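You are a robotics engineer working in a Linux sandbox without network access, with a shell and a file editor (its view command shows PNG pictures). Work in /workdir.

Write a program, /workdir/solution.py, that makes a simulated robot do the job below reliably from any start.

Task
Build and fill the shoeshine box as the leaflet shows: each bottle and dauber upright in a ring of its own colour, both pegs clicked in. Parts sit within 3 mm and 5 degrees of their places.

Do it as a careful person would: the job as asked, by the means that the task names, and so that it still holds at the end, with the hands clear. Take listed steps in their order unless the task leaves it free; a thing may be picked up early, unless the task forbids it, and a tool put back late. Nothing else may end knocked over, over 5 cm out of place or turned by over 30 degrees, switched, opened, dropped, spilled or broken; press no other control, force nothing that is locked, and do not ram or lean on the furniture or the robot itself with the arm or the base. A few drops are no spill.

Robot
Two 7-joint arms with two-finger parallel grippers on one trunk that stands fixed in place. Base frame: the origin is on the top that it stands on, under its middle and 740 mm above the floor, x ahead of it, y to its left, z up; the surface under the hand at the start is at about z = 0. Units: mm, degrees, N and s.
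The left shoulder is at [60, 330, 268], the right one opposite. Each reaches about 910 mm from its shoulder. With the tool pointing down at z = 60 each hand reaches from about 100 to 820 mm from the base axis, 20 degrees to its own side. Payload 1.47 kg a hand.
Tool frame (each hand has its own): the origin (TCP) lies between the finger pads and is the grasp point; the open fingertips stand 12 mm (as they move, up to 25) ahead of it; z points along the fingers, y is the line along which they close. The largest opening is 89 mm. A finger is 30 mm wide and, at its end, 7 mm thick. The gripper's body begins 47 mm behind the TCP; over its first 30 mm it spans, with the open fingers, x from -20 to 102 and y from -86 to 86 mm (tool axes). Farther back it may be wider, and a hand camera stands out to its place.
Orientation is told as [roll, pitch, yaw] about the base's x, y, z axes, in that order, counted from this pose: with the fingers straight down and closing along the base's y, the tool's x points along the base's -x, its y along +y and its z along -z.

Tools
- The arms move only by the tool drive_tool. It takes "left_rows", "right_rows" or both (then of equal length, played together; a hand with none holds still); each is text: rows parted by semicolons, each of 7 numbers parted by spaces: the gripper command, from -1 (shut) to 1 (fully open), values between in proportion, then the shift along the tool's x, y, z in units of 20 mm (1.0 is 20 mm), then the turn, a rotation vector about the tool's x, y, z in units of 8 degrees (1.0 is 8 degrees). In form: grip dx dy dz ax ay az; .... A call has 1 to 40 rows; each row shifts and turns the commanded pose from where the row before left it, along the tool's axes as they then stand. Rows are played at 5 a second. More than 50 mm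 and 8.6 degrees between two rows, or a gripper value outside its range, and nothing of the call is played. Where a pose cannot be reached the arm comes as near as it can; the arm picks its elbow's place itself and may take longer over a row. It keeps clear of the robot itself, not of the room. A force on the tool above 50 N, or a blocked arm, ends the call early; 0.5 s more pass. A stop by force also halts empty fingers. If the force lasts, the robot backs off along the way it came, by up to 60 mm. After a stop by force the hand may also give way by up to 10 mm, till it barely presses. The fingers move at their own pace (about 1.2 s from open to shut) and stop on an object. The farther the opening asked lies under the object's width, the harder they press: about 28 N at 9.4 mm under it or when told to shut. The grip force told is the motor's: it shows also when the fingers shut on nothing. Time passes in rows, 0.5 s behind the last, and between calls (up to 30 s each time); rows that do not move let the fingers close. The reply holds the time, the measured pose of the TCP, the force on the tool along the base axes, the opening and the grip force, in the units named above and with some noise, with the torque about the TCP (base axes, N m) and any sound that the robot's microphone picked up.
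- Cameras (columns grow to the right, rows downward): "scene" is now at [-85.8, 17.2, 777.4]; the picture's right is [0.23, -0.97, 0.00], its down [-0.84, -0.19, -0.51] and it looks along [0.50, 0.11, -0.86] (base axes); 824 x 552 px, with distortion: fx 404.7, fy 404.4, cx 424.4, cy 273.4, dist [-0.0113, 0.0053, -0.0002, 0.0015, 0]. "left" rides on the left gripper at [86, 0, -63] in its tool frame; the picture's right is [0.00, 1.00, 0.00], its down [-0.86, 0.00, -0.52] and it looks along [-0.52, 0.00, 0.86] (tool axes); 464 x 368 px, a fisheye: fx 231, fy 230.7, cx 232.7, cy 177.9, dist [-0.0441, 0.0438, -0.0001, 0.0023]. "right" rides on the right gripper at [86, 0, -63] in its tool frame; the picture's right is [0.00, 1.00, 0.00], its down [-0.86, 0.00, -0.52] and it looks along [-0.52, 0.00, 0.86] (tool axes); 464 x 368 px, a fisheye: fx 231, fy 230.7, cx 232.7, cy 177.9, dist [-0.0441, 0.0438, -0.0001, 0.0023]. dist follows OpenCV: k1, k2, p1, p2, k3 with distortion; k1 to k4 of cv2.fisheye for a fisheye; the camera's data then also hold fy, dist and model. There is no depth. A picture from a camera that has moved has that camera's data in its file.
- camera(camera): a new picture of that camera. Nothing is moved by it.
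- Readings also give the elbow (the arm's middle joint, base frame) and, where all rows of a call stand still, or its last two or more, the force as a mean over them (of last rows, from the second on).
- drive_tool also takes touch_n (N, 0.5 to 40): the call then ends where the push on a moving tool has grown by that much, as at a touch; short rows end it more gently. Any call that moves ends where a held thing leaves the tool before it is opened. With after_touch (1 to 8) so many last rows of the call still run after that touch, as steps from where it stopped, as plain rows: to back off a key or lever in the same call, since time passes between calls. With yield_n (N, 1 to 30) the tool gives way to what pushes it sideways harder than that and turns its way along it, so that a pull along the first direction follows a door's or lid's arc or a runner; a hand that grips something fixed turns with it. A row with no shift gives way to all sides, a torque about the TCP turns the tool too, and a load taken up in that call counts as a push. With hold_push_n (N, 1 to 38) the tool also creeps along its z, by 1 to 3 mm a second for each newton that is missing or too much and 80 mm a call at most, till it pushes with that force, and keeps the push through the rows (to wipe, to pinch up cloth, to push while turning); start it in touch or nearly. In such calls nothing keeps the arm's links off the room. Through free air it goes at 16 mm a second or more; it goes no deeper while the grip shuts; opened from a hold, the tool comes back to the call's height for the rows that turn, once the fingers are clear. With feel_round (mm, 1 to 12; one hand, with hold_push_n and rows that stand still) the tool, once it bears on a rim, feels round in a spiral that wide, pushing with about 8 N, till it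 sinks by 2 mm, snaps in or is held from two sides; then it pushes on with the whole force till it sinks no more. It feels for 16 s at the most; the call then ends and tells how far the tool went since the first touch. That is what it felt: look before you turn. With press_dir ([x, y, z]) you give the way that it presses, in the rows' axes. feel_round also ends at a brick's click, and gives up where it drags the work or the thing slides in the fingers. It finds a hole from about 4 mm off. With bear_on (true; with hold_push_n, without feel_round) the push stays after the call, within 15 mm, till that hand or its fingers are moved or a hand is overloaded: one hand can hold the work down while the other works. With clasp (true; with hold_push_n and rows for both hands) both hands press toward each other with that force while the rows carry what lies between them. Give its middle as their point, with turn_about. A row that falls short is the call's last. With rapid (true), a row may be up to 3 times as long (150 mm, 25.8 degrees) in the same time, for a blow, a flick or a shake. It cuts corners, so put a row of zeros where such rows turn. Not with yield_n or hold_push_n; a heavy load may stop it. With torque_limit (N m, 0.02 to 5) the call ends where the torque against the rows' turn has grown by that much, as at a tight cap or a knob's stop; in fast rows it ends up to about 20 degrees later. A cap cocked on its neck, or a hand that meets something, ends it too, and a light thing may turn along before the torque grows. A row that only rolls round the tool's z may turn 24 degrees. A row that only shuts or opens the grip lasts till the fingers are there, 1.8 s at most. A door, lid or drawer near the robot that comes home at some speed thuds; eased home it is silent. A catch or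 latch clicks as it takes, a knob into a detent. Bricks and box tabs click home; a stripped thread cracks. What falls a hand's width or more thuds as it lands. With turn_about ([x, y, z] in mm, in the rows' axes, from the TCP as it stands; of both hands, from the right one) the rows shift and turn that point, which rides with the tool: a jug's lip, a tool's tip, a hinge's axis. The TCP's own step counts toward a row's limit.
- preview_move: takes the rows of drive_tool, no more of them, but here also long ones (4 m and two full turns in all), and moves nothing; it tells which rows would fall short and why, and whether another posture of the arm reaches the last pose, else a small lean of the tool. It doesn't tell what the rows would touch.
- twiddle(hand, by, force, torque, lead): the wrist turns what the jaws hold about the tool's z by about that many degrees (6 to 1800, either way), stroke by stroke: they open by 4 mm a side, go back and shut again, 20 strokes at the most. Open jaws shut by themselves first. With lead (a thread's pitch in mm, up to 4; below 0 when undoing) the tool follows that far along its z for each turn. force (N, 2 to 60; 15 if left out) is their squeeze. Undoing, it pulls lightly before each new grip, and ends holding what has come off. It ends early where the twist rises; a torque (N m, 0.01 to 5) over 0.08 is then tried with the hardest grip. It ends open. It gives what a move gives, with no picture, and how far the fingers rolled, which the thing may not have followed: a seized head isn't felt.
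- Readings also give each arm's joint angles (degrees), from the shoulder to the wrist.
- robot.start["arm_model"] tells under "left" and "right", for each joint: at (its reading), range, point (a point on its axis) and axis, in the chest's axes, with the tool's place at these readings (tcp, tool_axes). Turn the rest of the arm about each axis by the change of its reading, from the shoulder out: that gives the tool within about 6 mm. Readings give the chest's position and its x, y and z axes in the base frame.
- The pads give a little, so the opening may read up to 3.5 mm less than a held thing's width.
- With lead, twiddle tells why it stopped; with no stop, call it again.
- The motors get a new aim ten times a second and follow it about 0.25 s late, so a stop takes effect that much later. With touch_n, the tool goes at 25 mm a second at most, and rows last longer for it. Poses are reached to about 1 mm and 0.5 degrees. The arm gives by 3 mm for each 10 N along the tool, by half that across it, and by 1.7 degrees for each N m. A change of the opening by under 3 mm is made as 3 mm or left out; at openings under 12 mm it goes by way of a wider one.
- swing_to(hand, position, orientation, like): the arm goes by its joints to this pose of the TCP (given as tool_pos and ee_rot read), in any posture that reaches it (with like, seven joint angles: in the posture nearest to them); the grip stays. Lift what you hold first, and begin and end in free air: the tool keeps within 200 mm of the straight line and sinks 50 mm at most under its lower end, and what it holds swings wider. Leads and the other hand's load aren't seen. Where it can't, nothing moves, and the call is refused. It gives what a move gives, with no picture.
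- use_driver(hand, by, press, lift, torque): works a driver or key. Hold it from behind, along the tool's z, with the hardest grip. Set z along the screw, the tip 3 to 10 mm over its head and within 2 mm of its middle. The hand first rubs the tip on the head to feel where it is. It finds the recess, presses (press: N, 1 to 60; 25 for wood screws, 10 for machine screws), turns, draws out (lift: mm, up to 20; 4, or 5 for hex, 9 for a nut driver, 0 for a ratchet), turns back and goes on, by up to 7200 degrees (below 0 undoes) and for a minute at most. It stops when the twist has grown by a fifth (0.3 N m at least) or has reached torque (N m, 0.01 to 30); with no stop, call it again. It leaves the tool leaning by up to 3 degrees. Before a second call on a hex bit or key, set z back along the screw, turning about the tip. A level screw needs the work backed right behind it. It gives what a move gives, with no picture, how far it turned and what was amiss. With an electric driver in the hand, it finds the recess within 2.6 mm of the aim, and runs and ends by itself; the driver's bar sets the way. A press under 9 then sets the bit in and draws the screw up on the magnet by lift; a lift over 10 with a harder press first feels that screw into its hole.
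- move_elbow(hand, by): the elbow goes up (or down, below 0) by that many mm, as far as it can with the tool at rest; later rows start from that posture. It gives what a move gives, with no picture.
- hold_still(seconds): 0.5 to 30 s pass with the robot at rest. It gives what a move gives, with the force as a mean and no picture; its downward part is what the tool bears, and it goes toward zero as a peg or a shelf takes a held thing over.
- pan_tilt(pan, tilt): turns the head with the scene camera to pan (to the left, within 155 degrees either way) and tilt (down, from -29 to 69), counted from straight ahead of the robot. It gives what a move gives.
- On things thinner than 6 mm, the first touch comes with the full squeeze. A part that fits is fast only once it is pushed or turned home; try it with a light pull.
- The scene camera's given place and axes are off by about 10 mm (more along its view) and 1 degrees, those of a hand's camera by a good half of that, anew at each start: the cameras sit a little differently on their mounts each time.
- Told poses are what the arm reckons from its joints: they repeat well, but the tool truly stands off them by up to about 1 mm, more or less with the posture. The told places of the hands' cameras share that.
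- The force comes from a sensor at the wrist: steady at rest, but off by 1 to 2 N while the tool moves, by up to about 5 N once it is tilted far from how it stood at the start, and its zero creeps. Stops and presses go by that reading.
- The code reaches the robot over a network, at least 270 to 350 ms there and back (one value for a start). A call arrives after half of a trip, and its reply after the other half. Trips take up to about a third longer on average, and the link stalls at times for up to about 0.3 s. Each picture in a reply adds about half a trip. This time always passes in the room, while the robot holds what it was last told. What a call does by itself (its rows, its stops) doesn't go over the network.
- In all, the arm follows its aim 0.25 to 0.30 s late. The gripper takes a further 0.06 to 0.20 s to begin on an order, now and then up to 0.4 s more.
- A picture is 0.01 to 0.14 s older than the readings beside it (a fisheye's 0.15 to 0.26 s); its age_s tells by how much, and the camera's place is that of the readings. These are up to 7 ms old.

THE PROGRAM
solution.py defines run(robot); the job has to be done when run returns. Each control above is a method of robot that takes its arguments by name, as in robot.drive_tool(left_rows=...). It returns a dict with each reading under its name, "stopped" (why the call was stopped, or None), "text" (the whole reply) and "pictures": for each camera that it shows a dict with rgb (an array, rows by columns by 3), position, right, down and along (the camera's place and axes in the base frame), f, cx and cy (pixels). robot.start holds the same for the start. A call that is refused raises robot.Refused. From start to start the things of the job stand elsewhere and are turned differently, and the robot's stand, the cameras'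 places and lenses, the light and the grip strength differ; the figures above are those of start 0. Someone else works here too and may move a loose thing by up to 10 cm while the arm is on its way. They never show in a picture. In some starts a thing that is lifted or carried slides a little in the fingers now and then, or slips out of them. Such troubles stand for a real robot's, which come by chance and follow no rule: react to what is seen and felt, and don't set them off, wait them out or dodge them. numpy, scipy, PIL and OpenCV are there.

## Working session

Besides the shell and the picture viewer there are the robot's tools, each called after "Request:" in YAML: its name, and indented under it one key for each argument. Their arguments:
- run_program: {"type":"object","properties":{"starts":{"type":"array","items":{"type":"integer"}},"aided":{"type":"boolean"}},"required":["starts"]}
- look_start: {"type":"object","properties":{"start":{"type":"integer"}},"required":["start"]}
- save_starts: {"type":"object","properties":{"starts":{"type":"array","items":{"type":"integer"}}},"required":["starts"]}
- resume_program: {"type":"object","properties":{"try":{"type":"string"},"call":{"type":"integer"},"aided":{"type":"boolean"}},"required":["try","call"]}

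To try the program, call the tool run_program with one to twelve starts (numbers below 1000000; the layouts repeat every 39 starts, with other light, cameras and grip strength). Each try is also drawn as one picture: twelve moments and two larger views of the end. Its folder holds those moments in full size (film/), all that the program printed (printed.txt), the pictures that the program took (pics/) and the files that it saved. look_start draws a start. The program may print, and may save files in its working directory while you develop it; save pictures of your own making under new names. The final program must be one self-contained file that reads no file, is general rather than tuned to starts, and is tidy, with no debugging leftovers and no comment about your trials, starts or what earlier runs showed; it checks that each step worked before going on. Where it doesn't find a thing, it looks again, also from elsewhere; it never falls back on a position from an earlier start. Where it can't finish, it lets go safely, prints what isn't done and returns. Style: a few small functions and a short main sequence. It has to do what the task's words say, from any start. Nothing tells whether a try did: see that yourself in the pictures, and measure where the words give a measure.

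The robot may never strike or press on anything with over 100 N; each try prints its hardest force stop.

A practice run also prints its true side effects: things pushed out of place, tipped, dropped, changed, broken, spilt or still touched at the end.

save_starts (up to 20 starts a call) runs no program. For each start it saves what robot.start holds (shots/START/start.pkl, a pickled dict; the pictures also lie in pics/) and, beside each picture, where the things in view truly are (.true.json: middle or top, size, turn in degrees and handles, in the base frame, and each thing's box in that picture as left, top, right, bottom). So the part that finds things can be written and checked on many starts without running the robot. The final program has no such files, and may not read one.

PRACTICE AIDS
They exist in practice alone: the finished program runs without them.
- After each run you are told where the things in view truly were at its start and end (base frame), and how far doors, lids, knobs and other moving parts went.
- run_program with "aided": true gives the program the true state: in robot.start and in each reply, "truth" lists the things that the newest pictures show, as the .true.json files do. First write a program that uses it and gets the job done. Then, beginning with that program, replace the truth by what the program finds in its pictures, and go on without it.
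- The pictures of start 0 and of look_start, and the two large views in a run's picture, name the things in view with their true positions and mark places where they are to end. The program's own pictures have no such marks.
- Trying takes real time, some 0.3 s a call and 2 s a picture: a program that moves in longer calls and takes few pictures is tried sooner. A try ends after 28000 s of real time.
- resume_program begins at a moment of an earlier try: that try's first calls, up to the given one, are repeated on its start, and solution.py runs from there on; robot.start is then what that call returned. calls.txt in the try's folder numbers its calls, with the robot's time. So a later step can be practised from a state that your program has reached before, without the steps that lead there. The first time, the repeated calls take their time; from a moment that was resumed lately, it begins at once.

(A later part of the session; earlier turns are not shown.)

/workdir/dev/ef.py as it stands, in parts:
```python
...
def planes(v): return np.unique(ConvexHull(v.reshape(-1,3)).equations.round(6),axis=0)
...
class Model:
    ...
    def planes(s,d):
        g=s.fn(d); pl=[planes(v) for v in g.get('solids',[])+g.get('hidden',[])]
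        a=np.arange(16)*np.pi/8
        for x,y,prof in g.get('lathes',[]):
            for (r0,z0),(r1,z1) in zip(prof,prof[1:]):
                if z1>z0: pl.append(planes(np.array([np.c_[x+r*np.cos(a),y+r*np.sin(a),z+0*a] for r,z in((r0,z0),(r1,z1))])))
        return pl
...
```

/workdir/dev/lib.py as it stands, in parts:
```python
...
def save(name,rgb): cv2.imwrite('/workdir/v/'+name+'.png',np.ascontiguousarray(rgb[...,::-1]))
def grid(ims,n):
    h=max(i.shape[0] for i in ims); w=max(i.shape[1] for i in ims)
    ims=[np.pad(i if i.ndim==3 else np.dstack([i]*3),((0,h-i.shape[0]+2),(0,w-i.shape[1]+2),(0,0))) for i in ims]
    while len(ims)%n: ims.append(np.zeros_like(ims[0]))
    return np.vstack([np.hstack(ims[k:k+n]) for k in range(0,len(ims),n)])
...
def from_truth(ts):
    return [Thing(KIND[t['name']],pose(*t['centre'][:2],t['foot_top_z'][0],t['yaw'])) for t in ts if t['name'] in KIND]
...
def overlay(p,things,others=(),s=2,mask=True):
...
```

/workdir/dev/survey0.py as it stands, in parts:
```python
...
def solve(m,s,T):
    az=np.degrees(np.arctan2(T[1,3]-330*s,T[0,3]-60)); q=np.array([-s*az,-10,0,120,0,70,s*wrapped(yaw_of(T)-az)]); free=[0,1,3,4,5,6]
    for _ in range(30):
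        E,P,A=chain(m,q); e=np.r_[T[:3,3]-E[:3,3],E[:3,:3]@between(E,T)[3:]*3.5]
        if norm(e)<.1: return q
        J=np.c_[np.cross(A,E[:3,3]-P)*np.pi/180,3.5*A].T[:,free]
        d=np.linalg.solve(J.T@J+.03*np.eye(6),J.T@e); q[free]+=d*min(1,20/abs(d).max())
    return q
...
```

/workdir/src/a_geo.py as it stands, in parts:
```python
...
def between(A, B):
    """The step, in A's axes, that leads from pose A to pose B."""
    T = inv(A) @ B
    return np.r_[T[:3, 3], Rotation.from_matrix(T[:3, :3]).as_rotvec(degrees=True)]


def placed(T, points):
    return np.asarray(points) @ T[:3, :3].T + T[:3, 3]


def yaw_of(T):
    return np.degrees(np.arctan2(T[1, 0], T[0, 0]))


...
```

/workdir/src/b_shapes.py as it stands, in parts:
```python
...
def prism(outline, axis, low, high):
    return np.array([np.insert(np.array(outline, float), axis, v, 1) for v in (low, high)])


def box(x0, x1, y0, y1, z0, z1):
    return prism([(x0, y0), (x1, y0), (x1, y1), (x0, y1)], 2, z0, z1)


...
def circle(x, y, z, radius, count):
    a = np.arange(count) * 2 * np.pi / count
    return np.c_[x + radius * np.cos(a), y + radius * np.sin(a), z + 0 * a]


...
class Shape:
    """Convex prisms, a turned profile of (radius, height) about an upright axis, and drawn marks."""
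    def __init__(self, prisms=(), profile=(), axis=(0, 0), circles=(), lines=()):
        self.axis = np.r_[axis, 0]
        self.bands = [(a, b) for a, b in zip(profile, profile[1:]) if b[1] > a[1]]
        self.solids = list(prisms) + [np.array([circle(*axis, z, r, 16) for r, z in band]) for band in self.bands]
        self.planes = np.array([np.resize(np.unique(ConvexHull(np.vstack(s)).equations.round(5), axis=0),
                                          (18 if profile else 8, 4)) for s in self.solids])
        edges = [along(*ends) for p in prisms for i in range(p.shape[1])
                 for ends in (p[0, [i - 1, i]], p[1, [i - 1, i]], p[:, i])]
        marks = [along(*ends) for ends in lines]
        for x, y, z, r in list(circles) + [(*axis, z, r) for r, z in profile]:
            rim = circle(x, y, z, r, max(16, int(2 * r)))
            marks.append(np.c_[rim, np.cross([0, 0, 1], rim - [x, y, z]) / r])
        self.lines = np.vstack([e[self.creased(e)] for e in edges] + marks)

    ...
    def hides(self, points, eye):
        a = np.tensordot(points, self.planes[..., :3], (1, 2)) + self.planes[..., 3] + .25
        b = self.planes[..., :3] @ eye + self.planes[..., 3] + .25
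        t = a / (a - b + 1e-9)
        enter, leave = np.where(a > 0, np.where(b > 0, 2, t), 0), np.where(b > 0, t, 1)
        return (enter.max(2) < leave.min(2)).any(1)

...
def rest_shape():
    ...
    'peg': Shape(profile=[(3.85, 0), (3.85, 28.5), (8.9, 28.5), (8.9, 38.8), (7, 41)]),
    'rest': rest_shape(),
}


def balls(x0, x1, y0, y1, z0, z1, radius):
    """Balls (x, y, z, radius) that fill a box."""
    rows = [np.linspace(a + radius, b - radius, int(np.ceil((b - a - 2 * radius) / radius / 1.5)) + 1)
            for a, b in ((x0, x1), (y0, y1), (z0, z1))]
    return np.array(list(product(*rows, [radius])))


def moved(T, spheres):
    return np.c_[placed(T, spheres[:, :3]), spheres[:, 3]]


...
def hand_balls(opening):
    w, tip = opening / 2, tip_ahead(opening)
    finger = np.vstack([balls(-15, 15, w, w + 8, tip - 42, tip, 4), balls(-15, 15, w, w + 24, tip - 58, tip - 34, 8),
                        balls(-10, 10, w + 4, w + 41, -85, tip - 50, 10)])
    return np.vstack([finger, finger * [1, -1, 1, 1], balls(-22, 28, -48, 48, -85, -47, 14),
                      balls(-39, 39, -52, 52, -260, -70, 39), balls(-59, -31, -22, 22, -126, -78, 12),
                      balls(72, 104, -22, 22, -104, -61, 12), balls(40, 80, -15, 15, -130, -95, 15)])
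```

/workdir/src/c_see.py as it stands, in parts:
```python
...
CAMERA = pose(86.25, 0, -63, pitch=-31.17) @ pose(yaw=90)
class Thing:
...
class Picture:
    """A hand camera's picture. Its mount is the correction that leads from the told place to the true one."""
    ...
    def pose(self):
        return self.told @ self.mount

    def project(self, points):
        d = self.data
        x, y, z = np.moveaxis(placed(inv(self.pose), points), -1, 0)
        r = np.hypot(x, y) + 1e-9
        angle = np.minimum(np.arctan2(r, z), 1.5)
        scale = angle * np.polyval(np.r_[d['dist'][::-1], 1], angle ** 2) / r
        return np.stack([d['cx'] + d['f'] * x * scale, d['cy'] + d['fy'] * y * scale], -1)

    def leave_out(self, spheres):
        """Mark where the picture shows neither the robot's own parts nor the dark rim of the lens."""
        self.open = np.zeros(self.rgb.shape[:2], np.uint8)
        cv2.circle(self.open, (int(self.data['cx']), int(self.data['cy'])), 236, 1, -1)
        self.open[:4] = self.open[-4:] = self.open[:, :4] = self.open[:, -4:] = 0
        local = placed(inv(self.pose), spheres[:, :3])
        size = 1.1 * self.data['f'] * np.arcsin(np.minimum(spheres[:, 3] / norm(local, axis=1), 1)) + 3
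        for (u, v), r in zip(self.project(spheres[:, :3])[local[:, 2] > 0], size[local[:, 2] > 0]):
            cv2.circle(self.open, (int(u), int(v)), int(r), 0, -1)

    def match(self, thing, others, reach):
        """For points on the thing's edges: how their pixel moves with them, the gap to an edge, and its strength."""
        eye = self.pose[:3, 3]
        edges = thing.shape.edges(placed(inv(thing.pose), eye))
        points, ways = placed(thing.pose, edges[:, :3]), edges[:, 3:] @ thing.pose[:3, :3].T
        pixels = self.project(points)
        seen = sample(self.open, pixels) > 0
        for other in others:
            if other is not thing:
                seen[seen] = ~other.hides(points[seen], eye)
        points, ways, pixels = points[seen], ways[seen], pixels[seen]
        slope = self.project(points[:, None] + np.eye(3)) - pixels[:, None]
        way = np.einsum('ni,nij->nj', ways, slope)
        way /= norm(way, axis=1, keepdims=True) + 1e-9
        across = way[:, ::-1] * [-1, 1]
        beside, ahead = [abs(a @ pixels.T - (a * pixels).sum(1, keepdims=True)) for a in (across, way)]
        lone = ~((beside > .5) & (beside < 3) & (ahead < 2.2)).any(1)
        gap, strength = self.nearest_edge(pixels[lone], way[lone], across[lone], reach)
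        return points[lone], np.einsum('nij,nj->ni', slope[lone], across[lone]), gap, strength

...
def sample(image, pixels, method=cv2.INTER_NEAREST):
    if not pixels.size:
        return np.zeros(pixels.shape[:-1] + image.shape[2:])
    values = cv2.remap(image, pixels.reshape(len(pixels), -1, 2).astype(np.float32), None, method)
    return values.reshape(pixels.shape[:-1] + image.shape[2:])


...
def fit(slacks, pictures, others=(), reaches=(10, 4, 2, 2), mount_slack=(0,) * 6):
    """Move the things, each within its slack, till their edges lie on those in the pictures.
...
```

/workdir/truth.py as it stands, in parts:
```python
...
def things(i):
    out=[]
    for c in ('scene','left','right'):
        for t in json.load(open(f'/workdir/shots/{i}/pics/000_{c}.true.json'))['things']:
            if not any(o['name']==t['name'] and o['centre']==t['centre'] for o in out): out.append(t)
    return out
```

View /workdir/v/b.png

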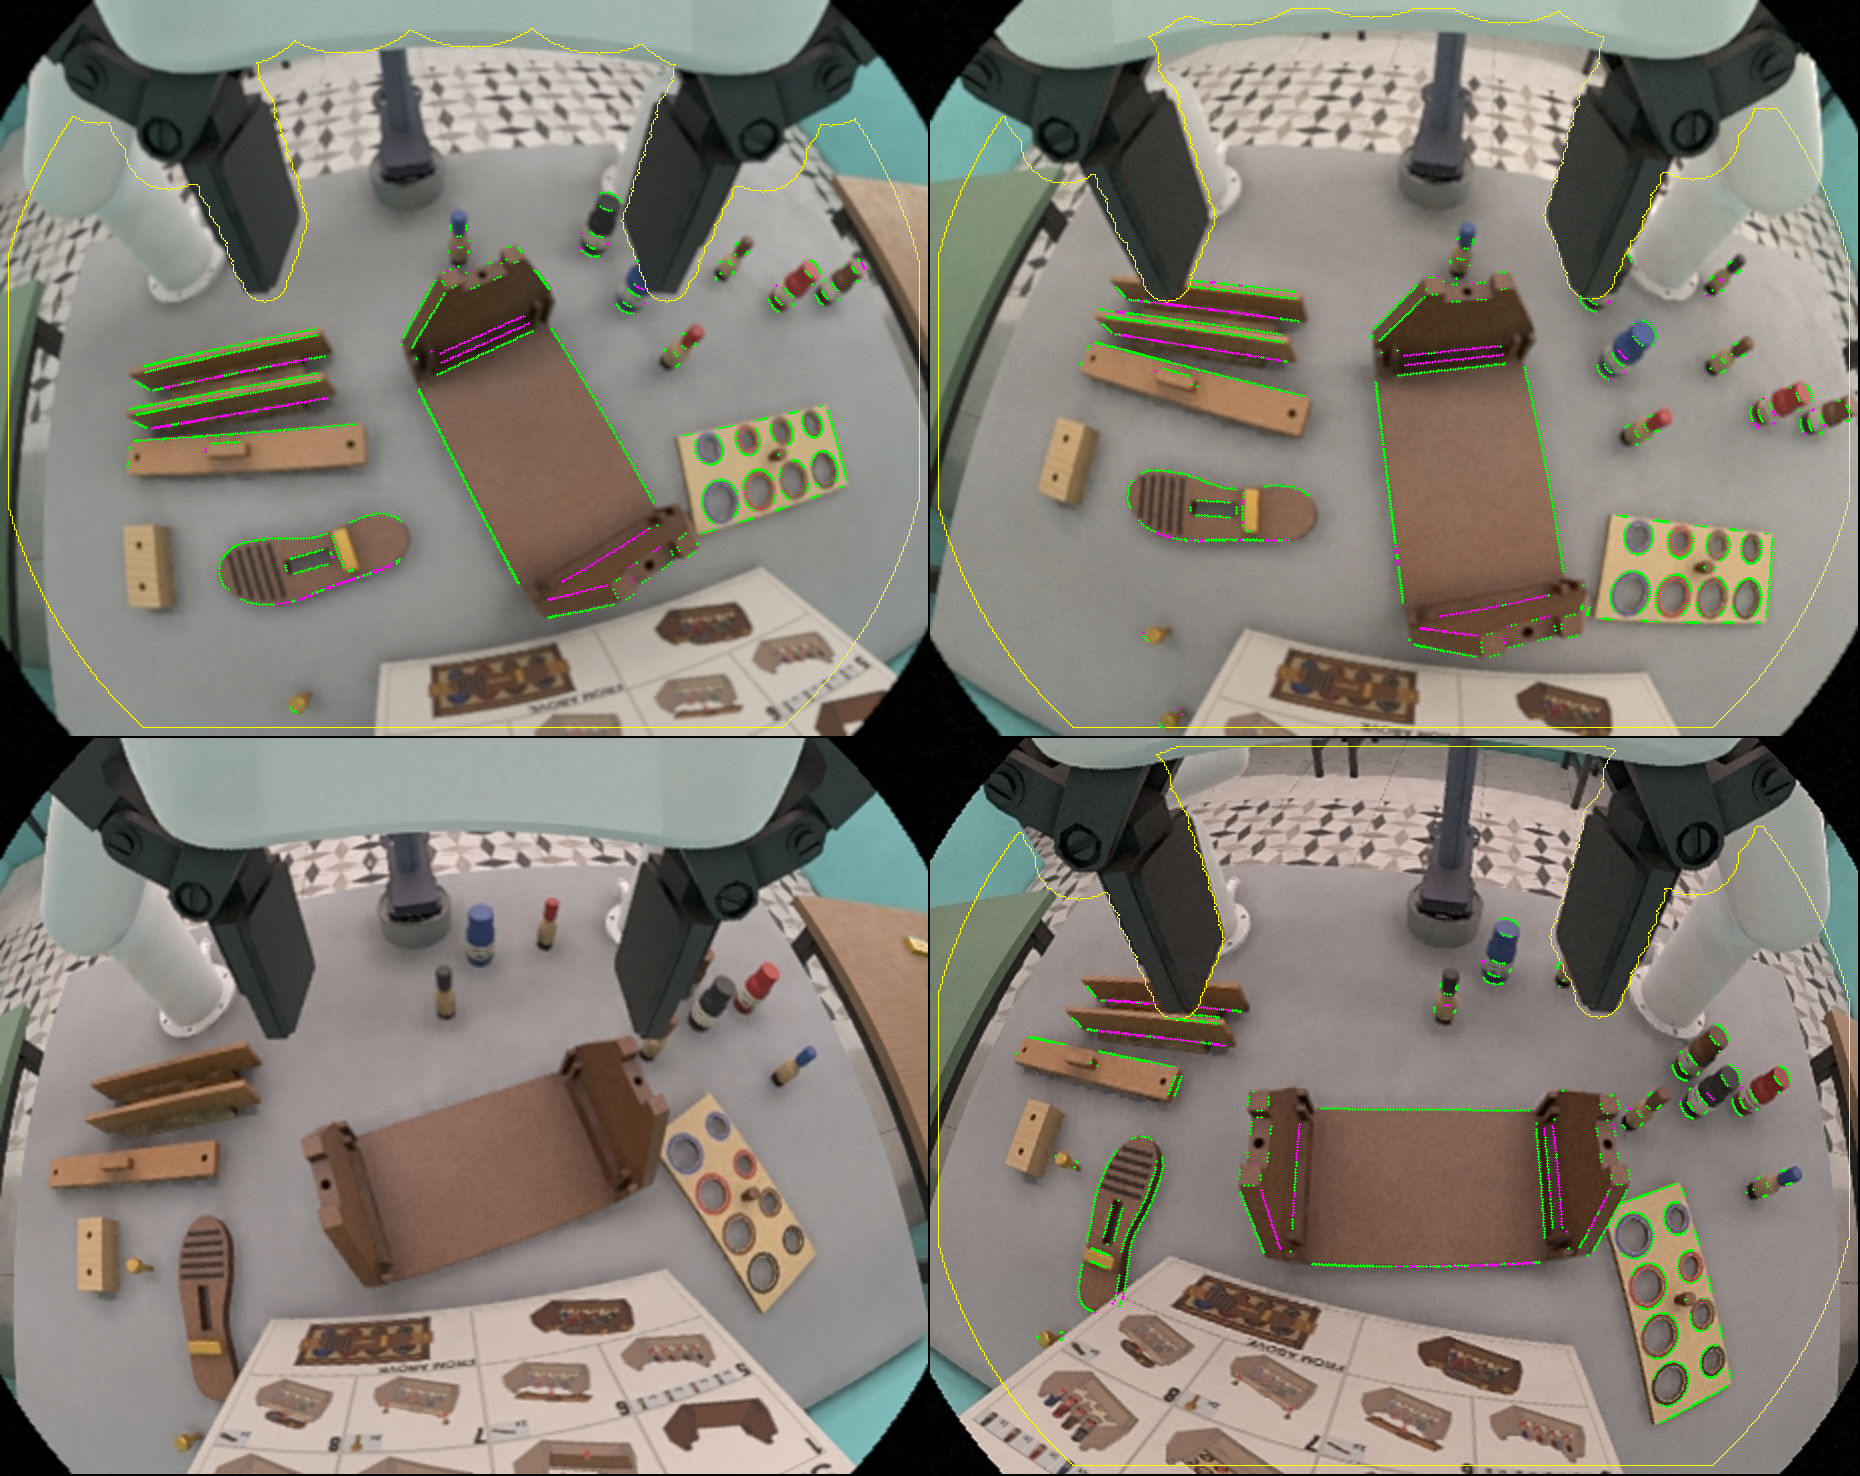

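```bash
cd /workdir && python3 - <<'E'
import re
s=open('src/c_see.py').read()
s=s.replace("""        size = 1.1 * self.data['f'] * np.arcsin(np.minimum(spheres[:, 3] / norm(local, axis=1), 1)) + 3
        for (u, v), r in zip(self.project(spheres[:, :3])[local[:, 2] > 0], size[local[:, 2] > 0]):
""","""        ahead = local[:, 2] > spheres[:, 3] + 12
        size = 1.1 * self.data['f'] * np.arcsin(spheres[ahead, 3] / norm(local[ahead], axis=1)) + 3
        for (u, v), r in zip(self.project(spheres[ahead, :3]), size):
""")
s=s.replace("lone = ~((beside > .5) & (beside < 3) & (ahead < 2.2)).any(1)","lone = ~((beside > .5) & (beside < 3) & (ahead < 2.2)).any(1) | (reach > 3)")
open('src/c_see.py','w').write(s)
s=open('src/b_shapes.py').read()
s=s.replace("balls(-15, 15, w, w + 24, tip - 58, tip - 34, 8)","balls(-15, 15, w, w + 22, tip - 58, tip - 38, 8)").replace("balls(-22, 28, -48, 48, -85, -47, 14)","balls(-22, 33, -50, 50, -85, -47, 12)")
open('src/b_shapes.py','w').write(s)
E
cat >> dev/lib.py <<'E'
def layout(i):
    import json; ts=[]
    for c in('scene','left','right'):
        for t in json.load(open(f'/workdir/shots/{i%39}/pics/000_{c}.true.json'))['things']:
            if not any(o['centre']==t['centre'] for o in ts): ts.append(t)
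    T=from_truth(ts)
    for k in('bottle','dauber'):
        for t,c in zip([t for t in T if t.kind==k],('black','brown','red','blue')): t.colour=c
    return T
SURVEYS=sorted(glob.glob('/workdir/runs/01[01]_start*/survey.pkl'))
def num(f): return int(f.split('start')[1].split('/')[0])
E
cat > dev/s4.py <<'E'
exec(open('/workdir/dev/lib.py').read())
out={}; C={}
for f in SURVEYS:
    i=num(f); m,log=pickle.load(open(f,'rb')); PP=[]
    for h in('left','right'):
        mount=np.eye(4); P=[Picture(p,mount) for c,p,r,t in log if c==h]; T=layout(i)
        big=[t for t in T if t.kind in('frame','plate','bar','rest')]
        for R in((14,6,3),(3,2,2)):
            for p in P: p.leave_out(moved(p.told@inv(CAMERA),hand_balls(89)))
            q=fit({t:(10,10,0,0,0,5) for t in big},P,reaches=R,mount_slack=(5,5,5,1,1,1))
        e=[between(a.pose,b.pose)[[0,1,5]] for a,b in zip(layout(i),T) if b in big]
        if abs(np.array(e)).max()>4 or min(q)<.6: print(i,h,between(np.eye(4),mount),np.array(q),np.array(e).ravel())
        out[i,h]=mount; PP+=P
    T=layout(i)
    pts=dict(frame=[(0,0,12),(134,28,150),(-134,-28,150)],plate=[(0,50,8),(-58,-5,8),(58,-5,8)],bar=[(70,0,23.5),(-70,0,23.5)],rest=[(-75,0,15.7)],board=[(0,0,50),(60,0,50)],peg=[(0,0,38)],bottle=[(0,0,85)],dauber=[(0,0,75)])
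    for p in PP:
        g=np.array(list(product(np.arange(0,700,10.),np.arange(-500,500,10.),[0]))); uv=p.project(g); ok=sample(p.open,uv)>0
        L=np.log(sample(p.rgb,uv[ok])+8.); ch=L-L.mean(1,keepdims=True); s=norm(ch,axis=1); w=np.median(L[s<np.quantile(s,.4)],0)
        for _ in range(2): s=norm(ch-(w-w.mean()),axis=1); w=np.median(L[s<np.quantile(s,.4)],0)
        for t in T:
            ex=[('body',(0,0,28))] if t.kind in('dauber','bottle') else []
            for tag,X in [('',x) for x in pts[t.kind]]+ex:
                X=placed(t.pose,[X]); uv=p.project(X); e=p.pose[:3,3]
                if sample(p.open,uv)[0] and not any(o.hides(X,e)[0] for o in T if o is not t) and norm(X[0]-e)<600 and not(tag and (e-X[0])[2]/norm(e-X[0])>.85):
                    v=np.log(sample(p.rgb,uv)[0]+8.)-w; C.setdefault(t.kind+(tag or t.colour or ''),[]).append([v[0]-v[1],v[1]-v[2],v.max()])
pickle.dump(out,open('/workdir/dev/mounts.pkl','wb'))
for k,v in sorted(C.items()): print(k.ljust(14),len(v),*np.quantile(v,[.05,.25,.5,.75,.95],axis=0).T)
E
python3 dev/s4.py
```

```text
22 left [-2.3  -0.2  -9.69  0.03 -0.69 -0.43] [0.72 0.99 0.   0.95] [ 1.15 -1.8  -0.2   1.29 -0.15  0.19  6.2  -7.13  1.79 -1.45  1.76 -0.13]
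bar            144 [0.29 0.3  0.32 0.34 0.36] [0.29 0.32 0.35 0.4  0.44] [0.11 0.15 0.19 0.23 0.27]
board          283 [0.23 0.27 0.29 0.31 0.34] [0.19 0.25 0.29 0.32 0.35] [0.03 0.12 0.17 0.21 0.29]
bottleblack    74 [-0.08  0.02  0.03  0.04  0.07] [-0.02 -0.01 -0.    0.01  0.04] [-0.91 -0.76 -0.63 -0.46 -0.33]
bottleblue     91 [-0.33 -0.23 -0.18 -0.14 -0.1 ] [-0.52 -0.48 -0.44 -0.4  -0.36] [-0.05  0.02  0.07  0.11  0.14]
bottlebody     124 [-0.36 -0.26  0.06  0.45  0.99] [-0.53 -0.46  0.05  0.22  0.34] [-1.54 -0.81 -0.62 -0.42 -0.18]
bottlebrown    82 [0.28 0.31 0.36 0.39 0.42] [0.11 0.15 0.18 0.22 0.29] [-0.22 -0.16 -0.09 -0.04  0.05]
bottlered      62 [0.62 0.76 0.85 0.98 1.05] [0.   0.02 0.03 0.04 0.08] [0.16 0.22 0.25 0.29 0.36]
dauberblack    76 [-0.02 -0.    0.02  0.03  0.06] [-0.02 -0.    0.01  0.02  0.05] [-1.42 -1.22 -0.91 -0.71 -0.49]
dauberblue     74 [-0.31 -0.26 -0.22 -0.19 -0.13] [-0.53 -0.49 -0.46 -0.43 -0.39] [-0.46 -0.19 -0.02  0.03  0.12]
dauberbody     125 [0.14 0.17 0.19 0.22 0.24] [0.28 0.3  0.32 0.33 0.36] [-0.3  -0.19 -0.06  0.09  0.33]
dauberbrown    78 [0.28 0.33 0.36 0.39 0.45] [0.15 0.19 0.22 0.27 0.34] [-0.73 -0.48 -0.31 -0.14 -0.06]
dauberred      75 [0.74 0.81 0.88 0.97 1.08] [0.02 0.03 0.04 0.05 0.09] [-0.26 -0.08  0.1   0.19  0.26]
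frame          282 [0.27 0.3  0.32 0.34 0.36] [0.15 0.17 0.2  0.24 0.29] [-0.22 -0.15 -0.1  -0.06 -0.01]
peg            110 [0.16 0.22 0.25 0.28 0.3 ] [0.68 0.78 0.86 0.89 0.94] [0.04 0.14 0.24 0.35 0.53]
plate          201 [0.14 0.15 0.16 0.17 0.18] [0.28 0.29 0.31 0.32 0.34] [0.28 0.32 0.35 0.38 0.44]
rest           78 [0.29 0.3  0.32 0.34 0.36] [0.17 0.21 0.24 0.28 0.3 ] [-0.25 -0.19 -0.15 -0.1  -0.05]
```

```bash
cd /workdir && cat > dev/s5.py <<'E'
exec(open('/workdir/dev/lib.py').read())
M=pickle.load(open('/workdir/dev/mounts.pkl','rb'))
f=SURVEYS[0]; i=num(f); m,log=pickle.load(open(f,'rb'))
P=[Picture(p,M[i,c]) for c,p,r,t in log if c!='scene']
def ortho(p,o,u,v,w,h,s):
    a,b=np.meshgrid((np.arange(int(w*s))+.5)/s-w/2,(np.arange(int(h*s))+.5)/s-h/2)
    im=sample(p.rgb,p.project(np.array(o)+a[...,None]*np.array(u)+b[...,None]*np.array(v)),cv2.INTER_CUBIC).copy()
    for k in range(0,int(w),50): im[:, int(k*s)]=im[:, int(k*s)]//2+(0,100,0)
    for k in range(0,int(h),50): im[int(k*s)]=im[int(k*s)]//2+(0,100,0)
    return im
save('b',grid([ortho(P[3],(0,0,200),(1,0,0),(0,0,-1),300,400,1.5),ortho(P[9],(0,0,200),(1,0,0),(0,0,-1),300,400,1.5),ortho(P[2],(0,0,200),(0,1,0),(0,0,-1),300,400,1.5),ortho(P[7],(650,-95,150),(1,0,0),(0,0,-1),300,400,1.5),
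 ortho(P[7],(450,-350,35),(1,0,0),(0,1,0),150,200,3),ortho(P[8],(450,-350,35),(1,0,0),(0,1,0),150,200,3),ortho(P[11],(450,-350,35),(1,0,0),(0,1,0),150,200,3),ortho(P[10],(265,-240,20),(1,0,0),(0,1,0),200,300,2)],4))
E
python3 dev/s5.py
```

```text
(no output)
```

View /workdir/v/b.png

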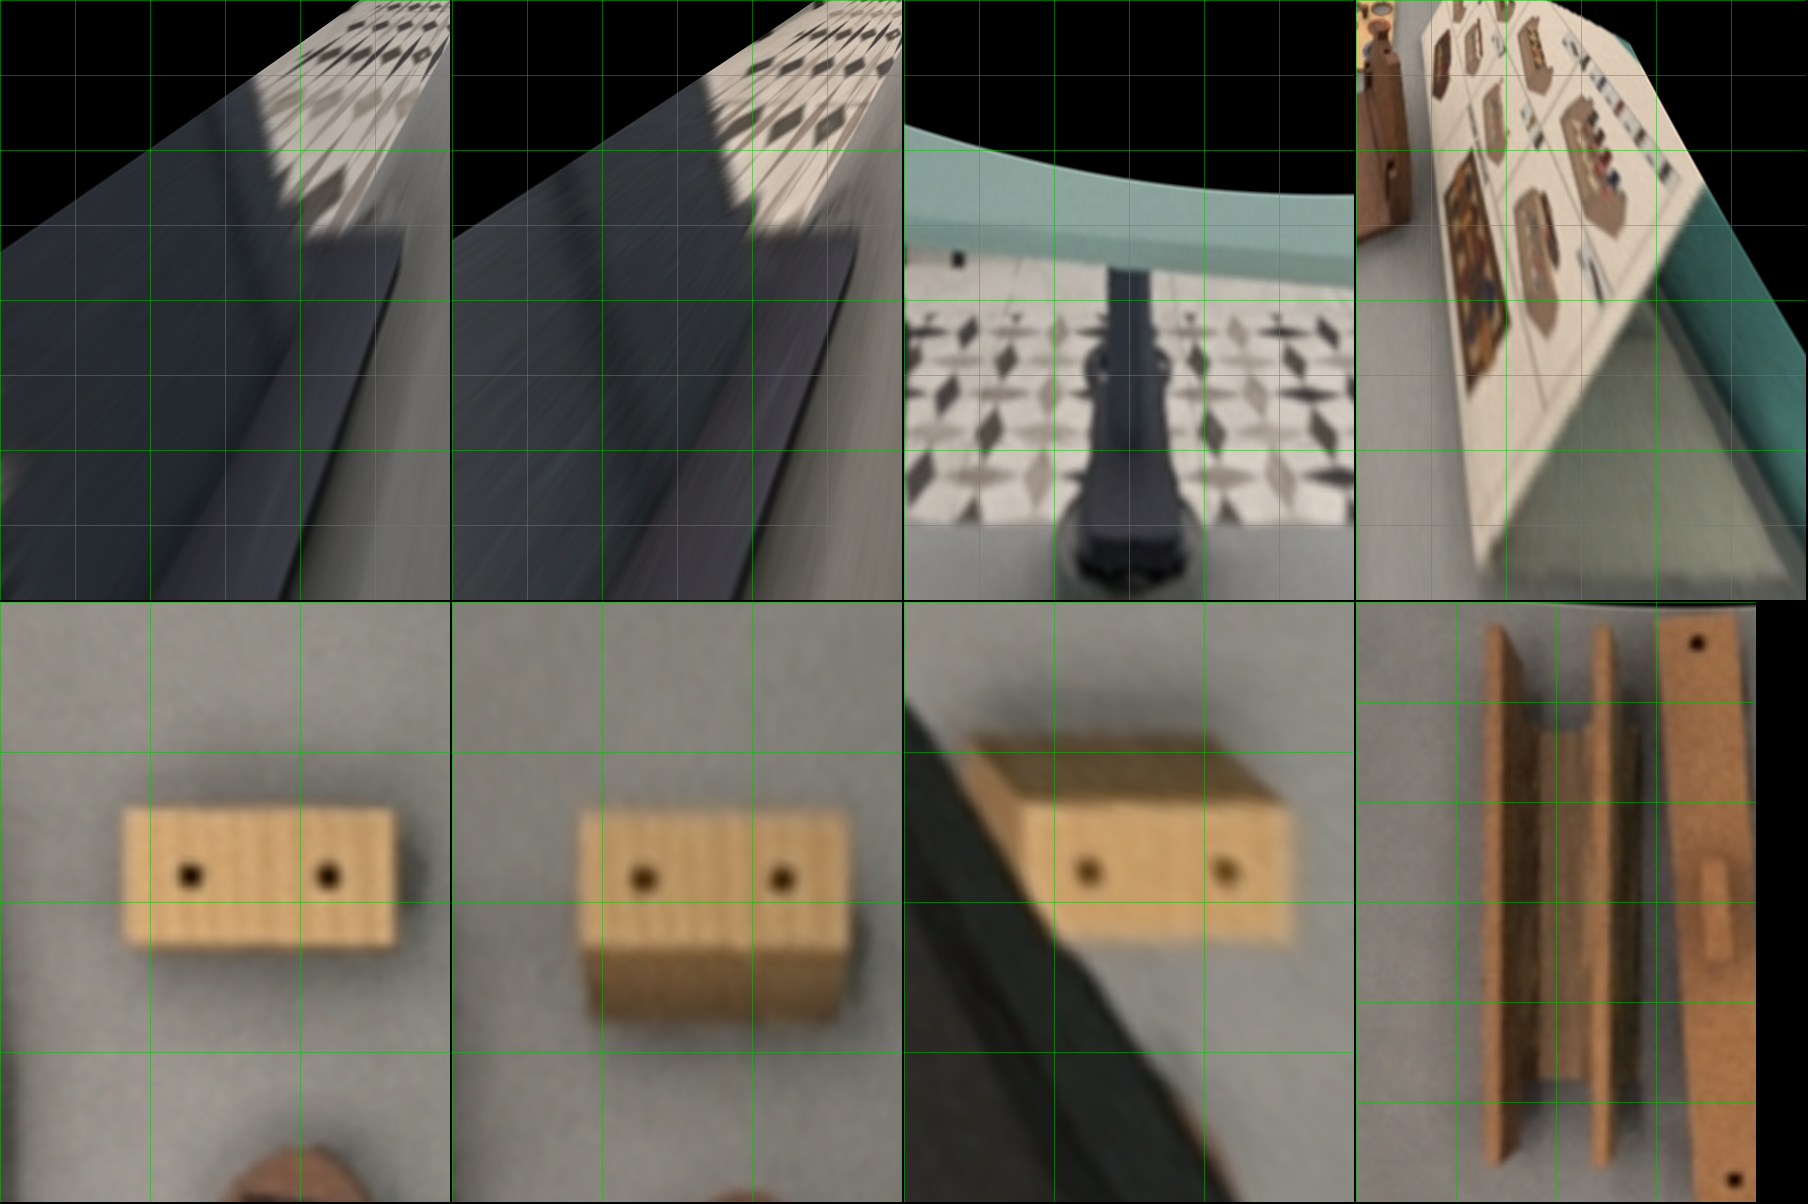

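```bash
cd /workdir && python3 - <<'E'
s=open('src/b_shapes.py').read()
s=s.replace("""    'rest': rest_shape(),
}""","""    'rest': rest_shape(),
    'block': Shape([box(-45, 45, -23, 23, 0, 32)], circles=[(x, 0, 32, 4.3) for x in (-23, 23)]),
    'leaflet': Shape([prism([(-75, 6), (75, 266), (75, 6)], 1, -210, 210)]),
}""")
s+='''

FIXED_BALLS = np.vstack([balls(-48, 48, -48, 48, -50, 50, 48), balls(-50, 45, -30, 30, 30, 100, 20),
                         balls(-70, 0, -25, 25, 80, 250, 25), balls(-120, -50, -20, 20, 230, 700, 20)])
'''
open('src/b_shapes.py','w').write(s)
E
cat > dev/s5.py <<'E'
exec(open('/workdir/dev/lib.py').read())
M=pickle.load(open('/workdir/dev/mounts.pkl','rb'))
f=SURVEYS[8]; i=num(f); m,log=pickle.load(open(f,'rb'))
P=[Picture(p,M[i,c]) for c,p,r,t in log if c!='scene']
ims=[]
for k in (3,9,4,10):
    p=P[k]; im=cv2.resize((255*(p.rgb/255.)**.5).astype(np.uint8),None,fx=3,fy=3,interpolation=cv2.INTER_CUBIC)
    for x,z in product(range(-150,101,50),range(0,401,50)):
        u=((p.project(np.array([x,0,z]))+.5)*3).astype(int); cv2.circle(im,tuple(u),2,(255,0,0) if x==0 else (0,255,0) if z%100==0 else (0,0,255),-1)
    u=(p.project(np.array([0,0,100]))*3).astype(int); u=np.clip(u,[260,230],[1392-260,1104-230]); ims.append(im[u[1]-230:u[1]+230,u[0]-260:u[0]+260][::-1,::-1])
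import json
for n in('071_left','160_left','139_left'):
  for g in glob.glob('/workdir/runs/00[5-8]*/pics/%s.json'%n)[-1:]:
    d=json.load(open(g)); d['rgb']=cv2.imread(g.replace('json','png'))[...,::-1]; p=Picture(d,np.eye(4)); im=cv2.resize((255*(p.rgb/255.)**.5).astype(np.uint8),None,fx=2,fy=2,interpolation=cv2.INTER_CUBIC)
    for x,z in product(range(-150,101,50),range(0,701,50)):
        u=((p.project(np.array([x,0,z]))+.5)*2).astype(int); cv2.circle(im,tuple(u),2,(255,0,0) if x==0 else (0,255,0) if z%100==0 else (0,0,255),-1)
    ims.append(im[::-1,::-1][100:560,408:])
save('b',grid(ims,4))
E
python3 dev/s5.py
```

```text
(no output)
```

View /workdir/v/b.png

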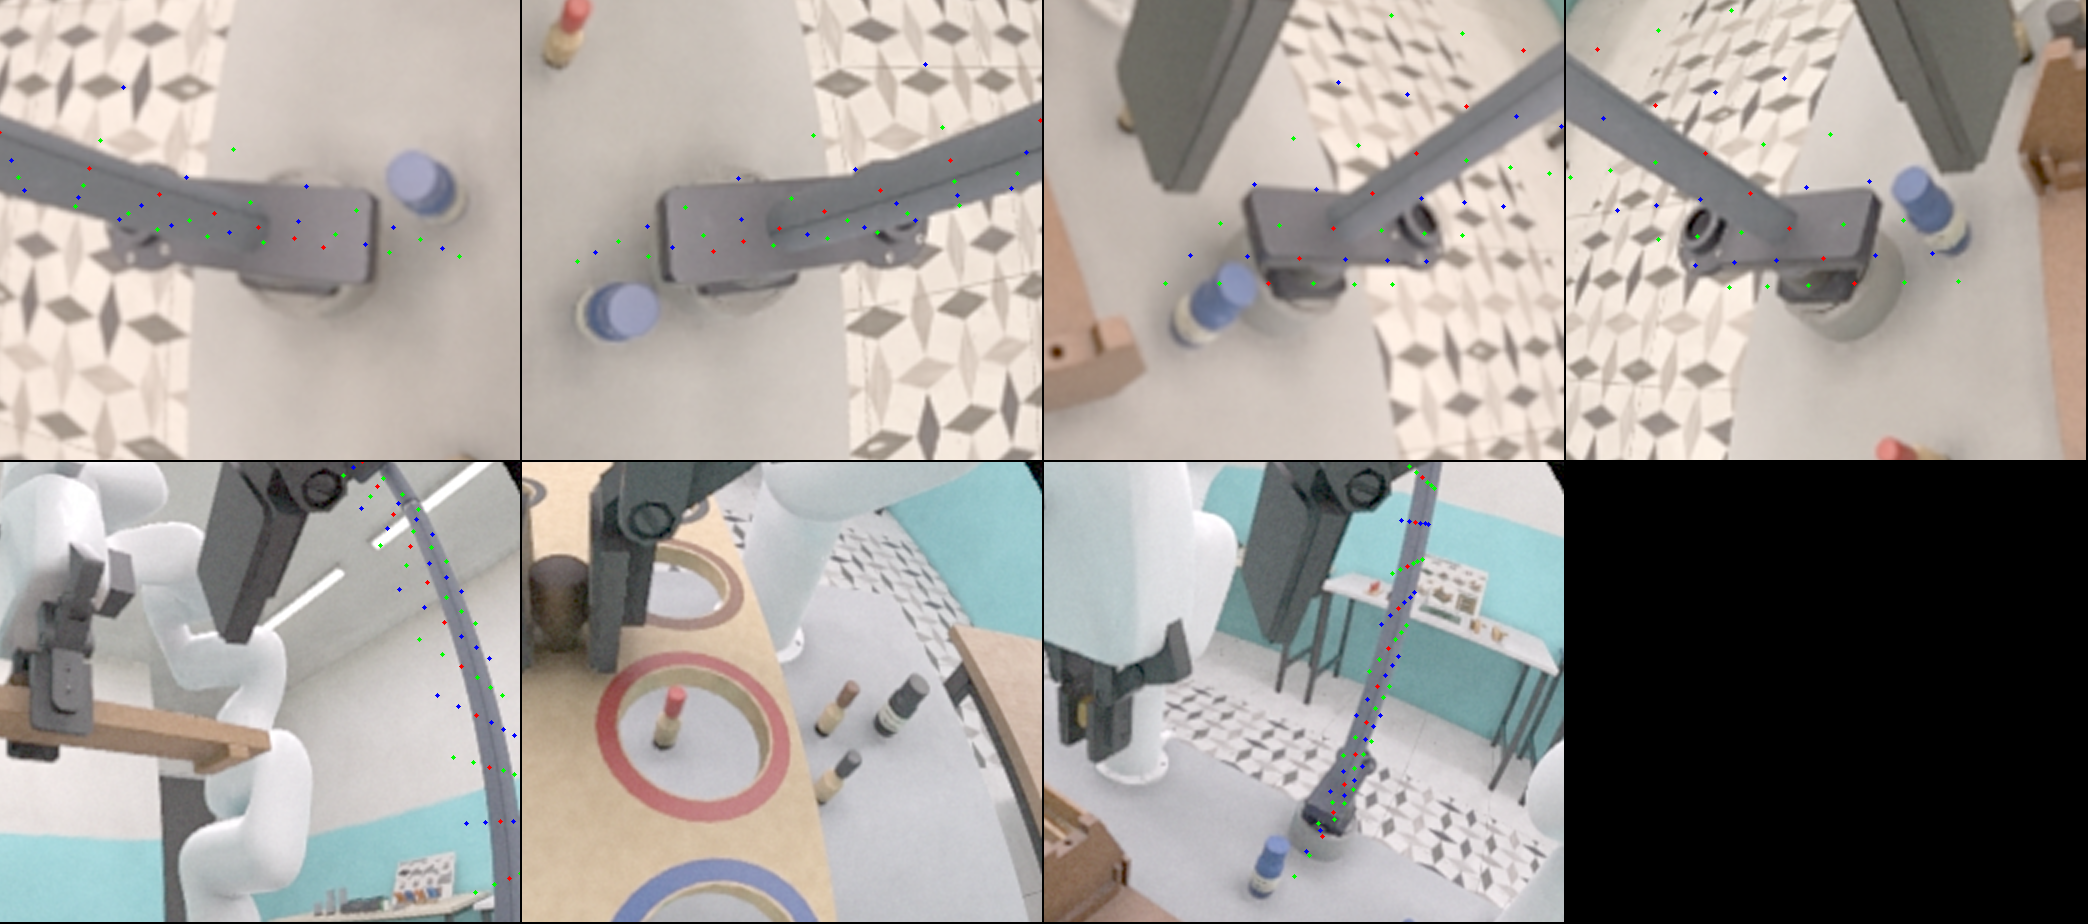

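```bash
cd /workdir && python3 - <<'E'
s=open('src/b_shapes.py').read()
s=s[:s.index('FIXED_BALLS')]+'''def rod(a, b, radius):
    return np.array([[*p, radius] for p in np.linspace(a, b, int(norm(np.subtract(b, a)) / radius * 1.5) + 2)])


MAST = np.vstack([rod((0, 0, 0), (0, 0, 10), 50), balls(-110, 60, -28, 28, 40, 104, 14), rod((-10, 0, 90), (-70, 0, 750), 22)])
'''
open('src/b_shapes.py','w').write(s)
s=open('src/c_see.py').read()
s=s.replace('''    def match(self''','''    def balance(self):
        """Tints (red over green, green over blue, brightness) as they differ from the grey of the table."""
        table = self.project(np.array(list(product(range(0, 700, 8), range(-600, 600, 8), [0]))))
        red, green, blue = np.log(cv2.GaussianBlur(self.rgb, (0, 0), .6).astype(np.float32) + 8).transpose(2, 0, 1)
        self.tints = np.dstack([red - green, green - blue, np.maximum(np.maximum(red, green), blue)])
        seen, grey = sample(self.tints, table[sample(self.open, table) > 0]), np.zeros(3)
        for _ in range(3):
            off = norm((seen - grey)[:, :2], axis=1)
            grey = np.median(seen[off <= np.quantile(off, .35)], axis=0)
        self.tints -= grey

    def beside(self, things):
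        """Where the picture shows none of these things."""
        free = self.open.copy()
        for thing in things:
            for solid in thing.shape.solids:
                corners = placed(thing.pose, np.vstack(solid))
                hull = cv2.convexHull(self.project(np.vstack(corners + corners[:, None]) / 2).round().astype(np.int32))
                cv2.fillConvexPoly(free, hull, 0)
                cv2.polylines(free, [hull], True, 0, 2)
        return free

    def match(self''')
s=s.replace('''        beside, ahead = [abs''','''        aside, ahead = [abs''').replace("(beside > .5) & (beside < 3)","(aside > .5) & (aside < 3)")
s+='''

# ---------------------------------------------------------------- finding

MATERIALS = {  # the middle and the spread of their tints
    'oak': ((.31, .35, 0), (.13, .16, 1)), 'walnut': ((.33, .24, -.3), (.14, .17, 1)),
    'pine': ((.17, .33, .15), (.11, .15, .7)), 'brass': ((.25, .85, 0), (.22, .36, 1)),
    'paper': ((.05, .08, .5), (.12, .14, .33)), 'black': ((.02, 0, -1.2), (.13, .13, .9)),
    'brown': ((.37, .22, -.4), (.16, .17, .9)), 'red': ((.95, .03, 0), (.42, .17, 1)),
    'blue': ((-.24, -.48, -.2), (.25, .28, 1)),
}
LOOKS = {  # materials, or None for the thing's own colour, and the heights where they show
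    'frame': (('walnut', 11), ('walnut', 125)), 'plate': (('pine', 7),), 'rest': (('walnut', 15), ('brass', 26)),
    'bar': (('oak', 23),), 'board': (('oak', 49),), 'block': (('pine', 31),), 'leaflet': (('paper', 8), ('paper', 240)),
    'bottle': ((None, 86), (None, 55)), 'dauber': ((None, 78), ('pine', 34)), 'peg': (('brass', 36),),
}
COLOURS = ('black', 'brown', 'red', 'blue')
FOOT = {'board': 6}
ROUND = ('bottle', 'dauber', 'peg')
TABLE = (-40, 800, -800, 800)
CELL = 2.5


def layer(pictures, masks, material, z, area):
    """From above: how much the pictures agree that this material is at height z."""
    size = [int((area[k + 1] - area[k]) / CELL / 4) for k in (0, 2)]
    x, y = np.meshgrid(*[area[2 * k] + (np.arange(size[k]) * 4 + 1.5) * CELL for k in (0, 1)])
    middle, spread = np.float32(MATERIALS[material])
    total, views = 0, .4
    for picture, mask in zip(pictures, masks):
        like = mask / (1 + (((picture.tints - middle) / spread) ** 2).sum(2) ** 3)
        pixels = cv2.resize(picture.project(np.dstack([x, y, z + 0 * x])), None, fx=4, fy=4)
        total, views = total + sample(like, pixels, cv2.INTER_LINEAR), views + sample(mask, pixels)
    return np.float32(total / views)


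def stencil(shape, z):
    """From above: weights for the shape's section at height z, and against a band around it."""
    reach = int(max(norm(s[..., :2], axis=2).max() for s in shape.solids) / CELL) + 6
    x, y = np.meshgrid(*[np.arange(-reach, reach + 1) * CELL] * 2)
    depth = (np.tensordot(np.dstack([x, y, z + 0 * x]), shape.planes[..., :3], (2, 2)) + shape.planes[..., 3]).max(3)
    inside = (depth <= 0).any(2)
    for cx, cy, _, radius in shape.circles:
        inside &= np.hypot(x - cx, y - cy) > radius
    band = ndimage.binary_dilation(inside, iterations=5) & ~ndimage.binary_dilation(inside)
    return np.float32(inside / inside.sum() - band / band.sum())


def spot(thing, pictures, known, area=TABLE):
    """Put the thing where the pictures look most like it, apart from the known things. Gives the likeness."""
    masks, foot, best = [p.beside(known) for p in pictures], FOOT.get(thing.kind, 0), -1
    pairs = [(layer(pictures, masks, material or thing.colour, foot + z, area), stencil(thing.shape, z))
             for material, z in LOOKS[thing.kind]]
    for yaw in [0] if thing.kind in ROUND else range(0, 360, 3):
        turn = cv2.getRotationMatrix2D((len(pairs[0][1]) // 2,) * 2, -yaw, 1)
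        score = np.mean([cv2.filter2D(seen, -1, cv2.warpAffine(weights, turn, weights.shape), borderType=cv2.BORDER_CONSTANT)
                         for seen, weights in pairs], axis=0)
        _, top, _, (u, v) = cv2.minMaxLoc(score)
        if top > best:
            best, thing.pose = top, pose(area[0] + u * CELL, area[2] + v * CELL, foot, yaw)
    return best
'''
open('src/c_see.py','w').write(s)
s=open('src/b_shapes.py').read()
s=s.replace("self.axis = np.r_[axis, 0]","self.axis, self.circles = np.r_[axis, 0], circles")
open('src/b_shapes.py','w').write(s)
E
cat > dev/s6.py <<'E'
exec(open('/workdir/dev/lib.py').read())
COL=np.vstack([rod((60,s*330,0),(60,s*330,300),56) for s in(1,-1)]+[MAST])
ims=[]
def detect(f):
    i=num(f); m,log=pickle.load(open(f,'rb')); t0=time.time()
    mounts={h:np.eye(4) for h in('left','right')}
    P=[Picture(p,mounts[c]) for c,p,r,t in log if c!='scene']
    def prep():
        for p in P: p.leave_out(np.vstack([COL,moved(p.told@inv(CAMERA),hand_balls(89))])); p.balance()
    prep(); known=[]; S={}
    for k in('frame','plate','rest'):
        t=Thing(k,None); S[t]=[spot(t,P,known)]; known.append(t)
    for h in mounts:
        q=fit({t:(10,10,0,0,0,5) for t in known},[p for p in P if p.mount is mounts[h]],reaches=(14,6,4,3,2),mount_slack=(5,5,6,1,1,1))
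    for t,v in zip(known,q): S[t].append(v)
    prep()
    for k,c in [('leaflet',None),('bar',None),('board',None),('board',None),('block',None)]+list(product(('bottle','dauber'),COLOURS))+[('peg',None)]*2:
        t=Thing(k,None,c); S[t]=[spot(t,P,known)]
        S[t]+=fit({t:(10,10,0,0,0,0 if k in ROUND else 5)},P,known,reaches=(14,6,3) if k=='leaflet' else (5,3,2)); known.append(t)
    T=layout(i); s=''
    for t in known:
        c=[o for o in T if o.kind==t.kind and o.colour==t.colour]
        if c:
            e=min((between(o.pose,t.pose) for o in c),key=lambda e:norm(e[:2])); a=0 if t.kind in ROUND else abs(e[5]); a=min(a,180-a) if t.kind in('frame','bar','board') else a
            bad=norm(e[:2])>3.5 or a>1.5
            if bad: s+=' BAD[%s %.0f %.0f %s]'%(t,norm(e[:2]),a,np.array(S[t]))
        elif t.kind=='leaflet': s+=' %s %s %.1f'%(t.kind[0],t.pose[:2,3].round(),yaw_of(t.pose))
        ALL.setdefault(str(t),[]).append(S[t])
    print(i,'%.0fs'%(time.time()-t0),s,flush=True)
    ims.append(overlay(P[7],known,s=1,mask=False))
ALL={}
for f in SURVEYS[int(sys.argv[1]):int(sys.argv[2])]: detect(f)
for k,v in ALL.items(): print(k.ljust(14),np.min(v,0),np.median(v,0))
save('b',grid(ims,4))
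E
python3 dev/s6.py 0 14
```

```text
0 19s  l [719.  61.] -0.8
27 19s  BAD[plate 4 0 [0.49 1.  ]] l [725. -33.] 2.8
11 19s  l [ 43. 577.] 179.2 BAD[black dauber 317 0 [0.23 0.94]] BAD[brown dauber 320 0 [0.26 0.41]]
12 19s  l [ 45. 583.] -178.8
14 18s  l [ 44. 586.] 179.3 BAD[red bottle 188 0 [0.13 0.5 ]] BAD[red dauber 86 0 [0.16 0.9 ]] BAD[blue dauber 974 0 [0.13 0.32]] BAD[peg 361 0 [0.12 0.28]]
16 19s  l [ 24. 577.] -179.5 BAD[black dauber 155 0 [0.24 0.99]] BAD[brown dauber 284 0 [0.25 0.99]] BAD[blue dauber 711 0 [0.16 0.32]]
18 18s  l [  21. -599.] -177.2
2 19s  l [ 611. -101.] 6.0
21 19s  l [580. -34.] 1.3
22 18s  l [ 14. 596.] -179.7
32 17s  l [ 759. -232.] 173.9 BAD[peg 6 0 [0.75 0.32]]
34 18s  BAD[plate 4 0 [0.46 0.91]] BAD[rest 4 0 [0.4  0.96]] l [ 20. 601.] 179.2
36 19s  l [  26. -594.] 178.3 BAD[peg 325 0 [0.09 0.64]]
7 18s  l [ 19. 584.] 175.6
frame          [0.34 0.69] [0.38 0.77]
plate          [0.32 0.91] [0.48 0.99]
rest           [0.32 0.9 ] [0.41 0.95]
leaflet        [0.19 0.13] [0.22 0.19]
bar            [0.56 0.73] [0.78 0.96]
board          [0.36 0.64] [0.45 0.72]
block          [0.63 0.88] [0.67 0.94]
black bottle   [0.31 0.82] [0.39 0.9 ]
brown bottle   [0.43 0.78] [0.51 0.9 ]
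red bottle     [0.13 0.5 ] [0.53 0.92]
blue bottle    [0.49 0.79] [0.57 0.92]
black dauber   [0.23 0.77] [0.54 0.91]
brown dauber   [0.25 0.41] [0.58 0.97]
red dauber     [0.16 0.81] [0.59 0.96]
blue dauber    [0.13 0.32] [0.55 0.93]
peg            [0.09 0.16] [0.55 0.6 ]
```

```bash
cd /workdir && cat > dev/s7.py <<'E'
exec(open('/workdir/dev/lib.py').read())
M=pickle.load(open('/workdir/dev/mounts.pkl','rb'))
ims=[]
def ortho(p,o,u,v,w,h,s):
    a,b=np.meshgrid((np.arange(int(w*s))+.5)/s-w/2,(np.arange(int(h*s))+.5)/s-h/2)
    return sample(p.rgb,p.project(np.array(o)+a[...,None]*np.array(u)+b[...,None]*np.array(v)),cv2.INTER_CUBIC).copy()
def tri(obs):
    A=np.zeros((3,3)); b=np.zeros(3)
    for p,uv in obs:
        d=p.data; K=np.array([[d['f'],0,d['cx']],[0,d['fy'],d['cy']],[0,0,1]]); n=cv2.fisheye.undistortPoints(np.array([[uv]],float),K,np.array(d['dist'],float))[0,0]
        v=p.pose[:3,:3]@np.r_[n,1]; v/=norm(v); Q=np.eye(3)-np.outer(v,v); A+=Q; b+=Q@p.pose[:3,3]
    return np.linalg.solve(A,b)
for f in SURVEYS[::2]:
    i=num(f); m,log=pickle.load(open(f,'rb')); P=[Picture(p,M[i,c]) for c,p,r,t in log if c!='scene']
    for p in P: p.leave_out(moved(p.told@inv(CAMERA),hand_balls(89))); p.balance()
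    masks=[p.open for p in P]
    ims.append(np.hstack([np.dstack([layer(P,masks,'paper',z,(400,850,-600,500)),layer(P,masks,'walnut',z,(400,850,-600,500))]+[layer(P,masks,'paper',z,(400,850,-600,500))]) for z in(8,130,255)]))
save('b',grid([(255*i).astype(np.uint8) for i in ims],4))
E
python3 dev/s7.py
```

```text
(no output)
```

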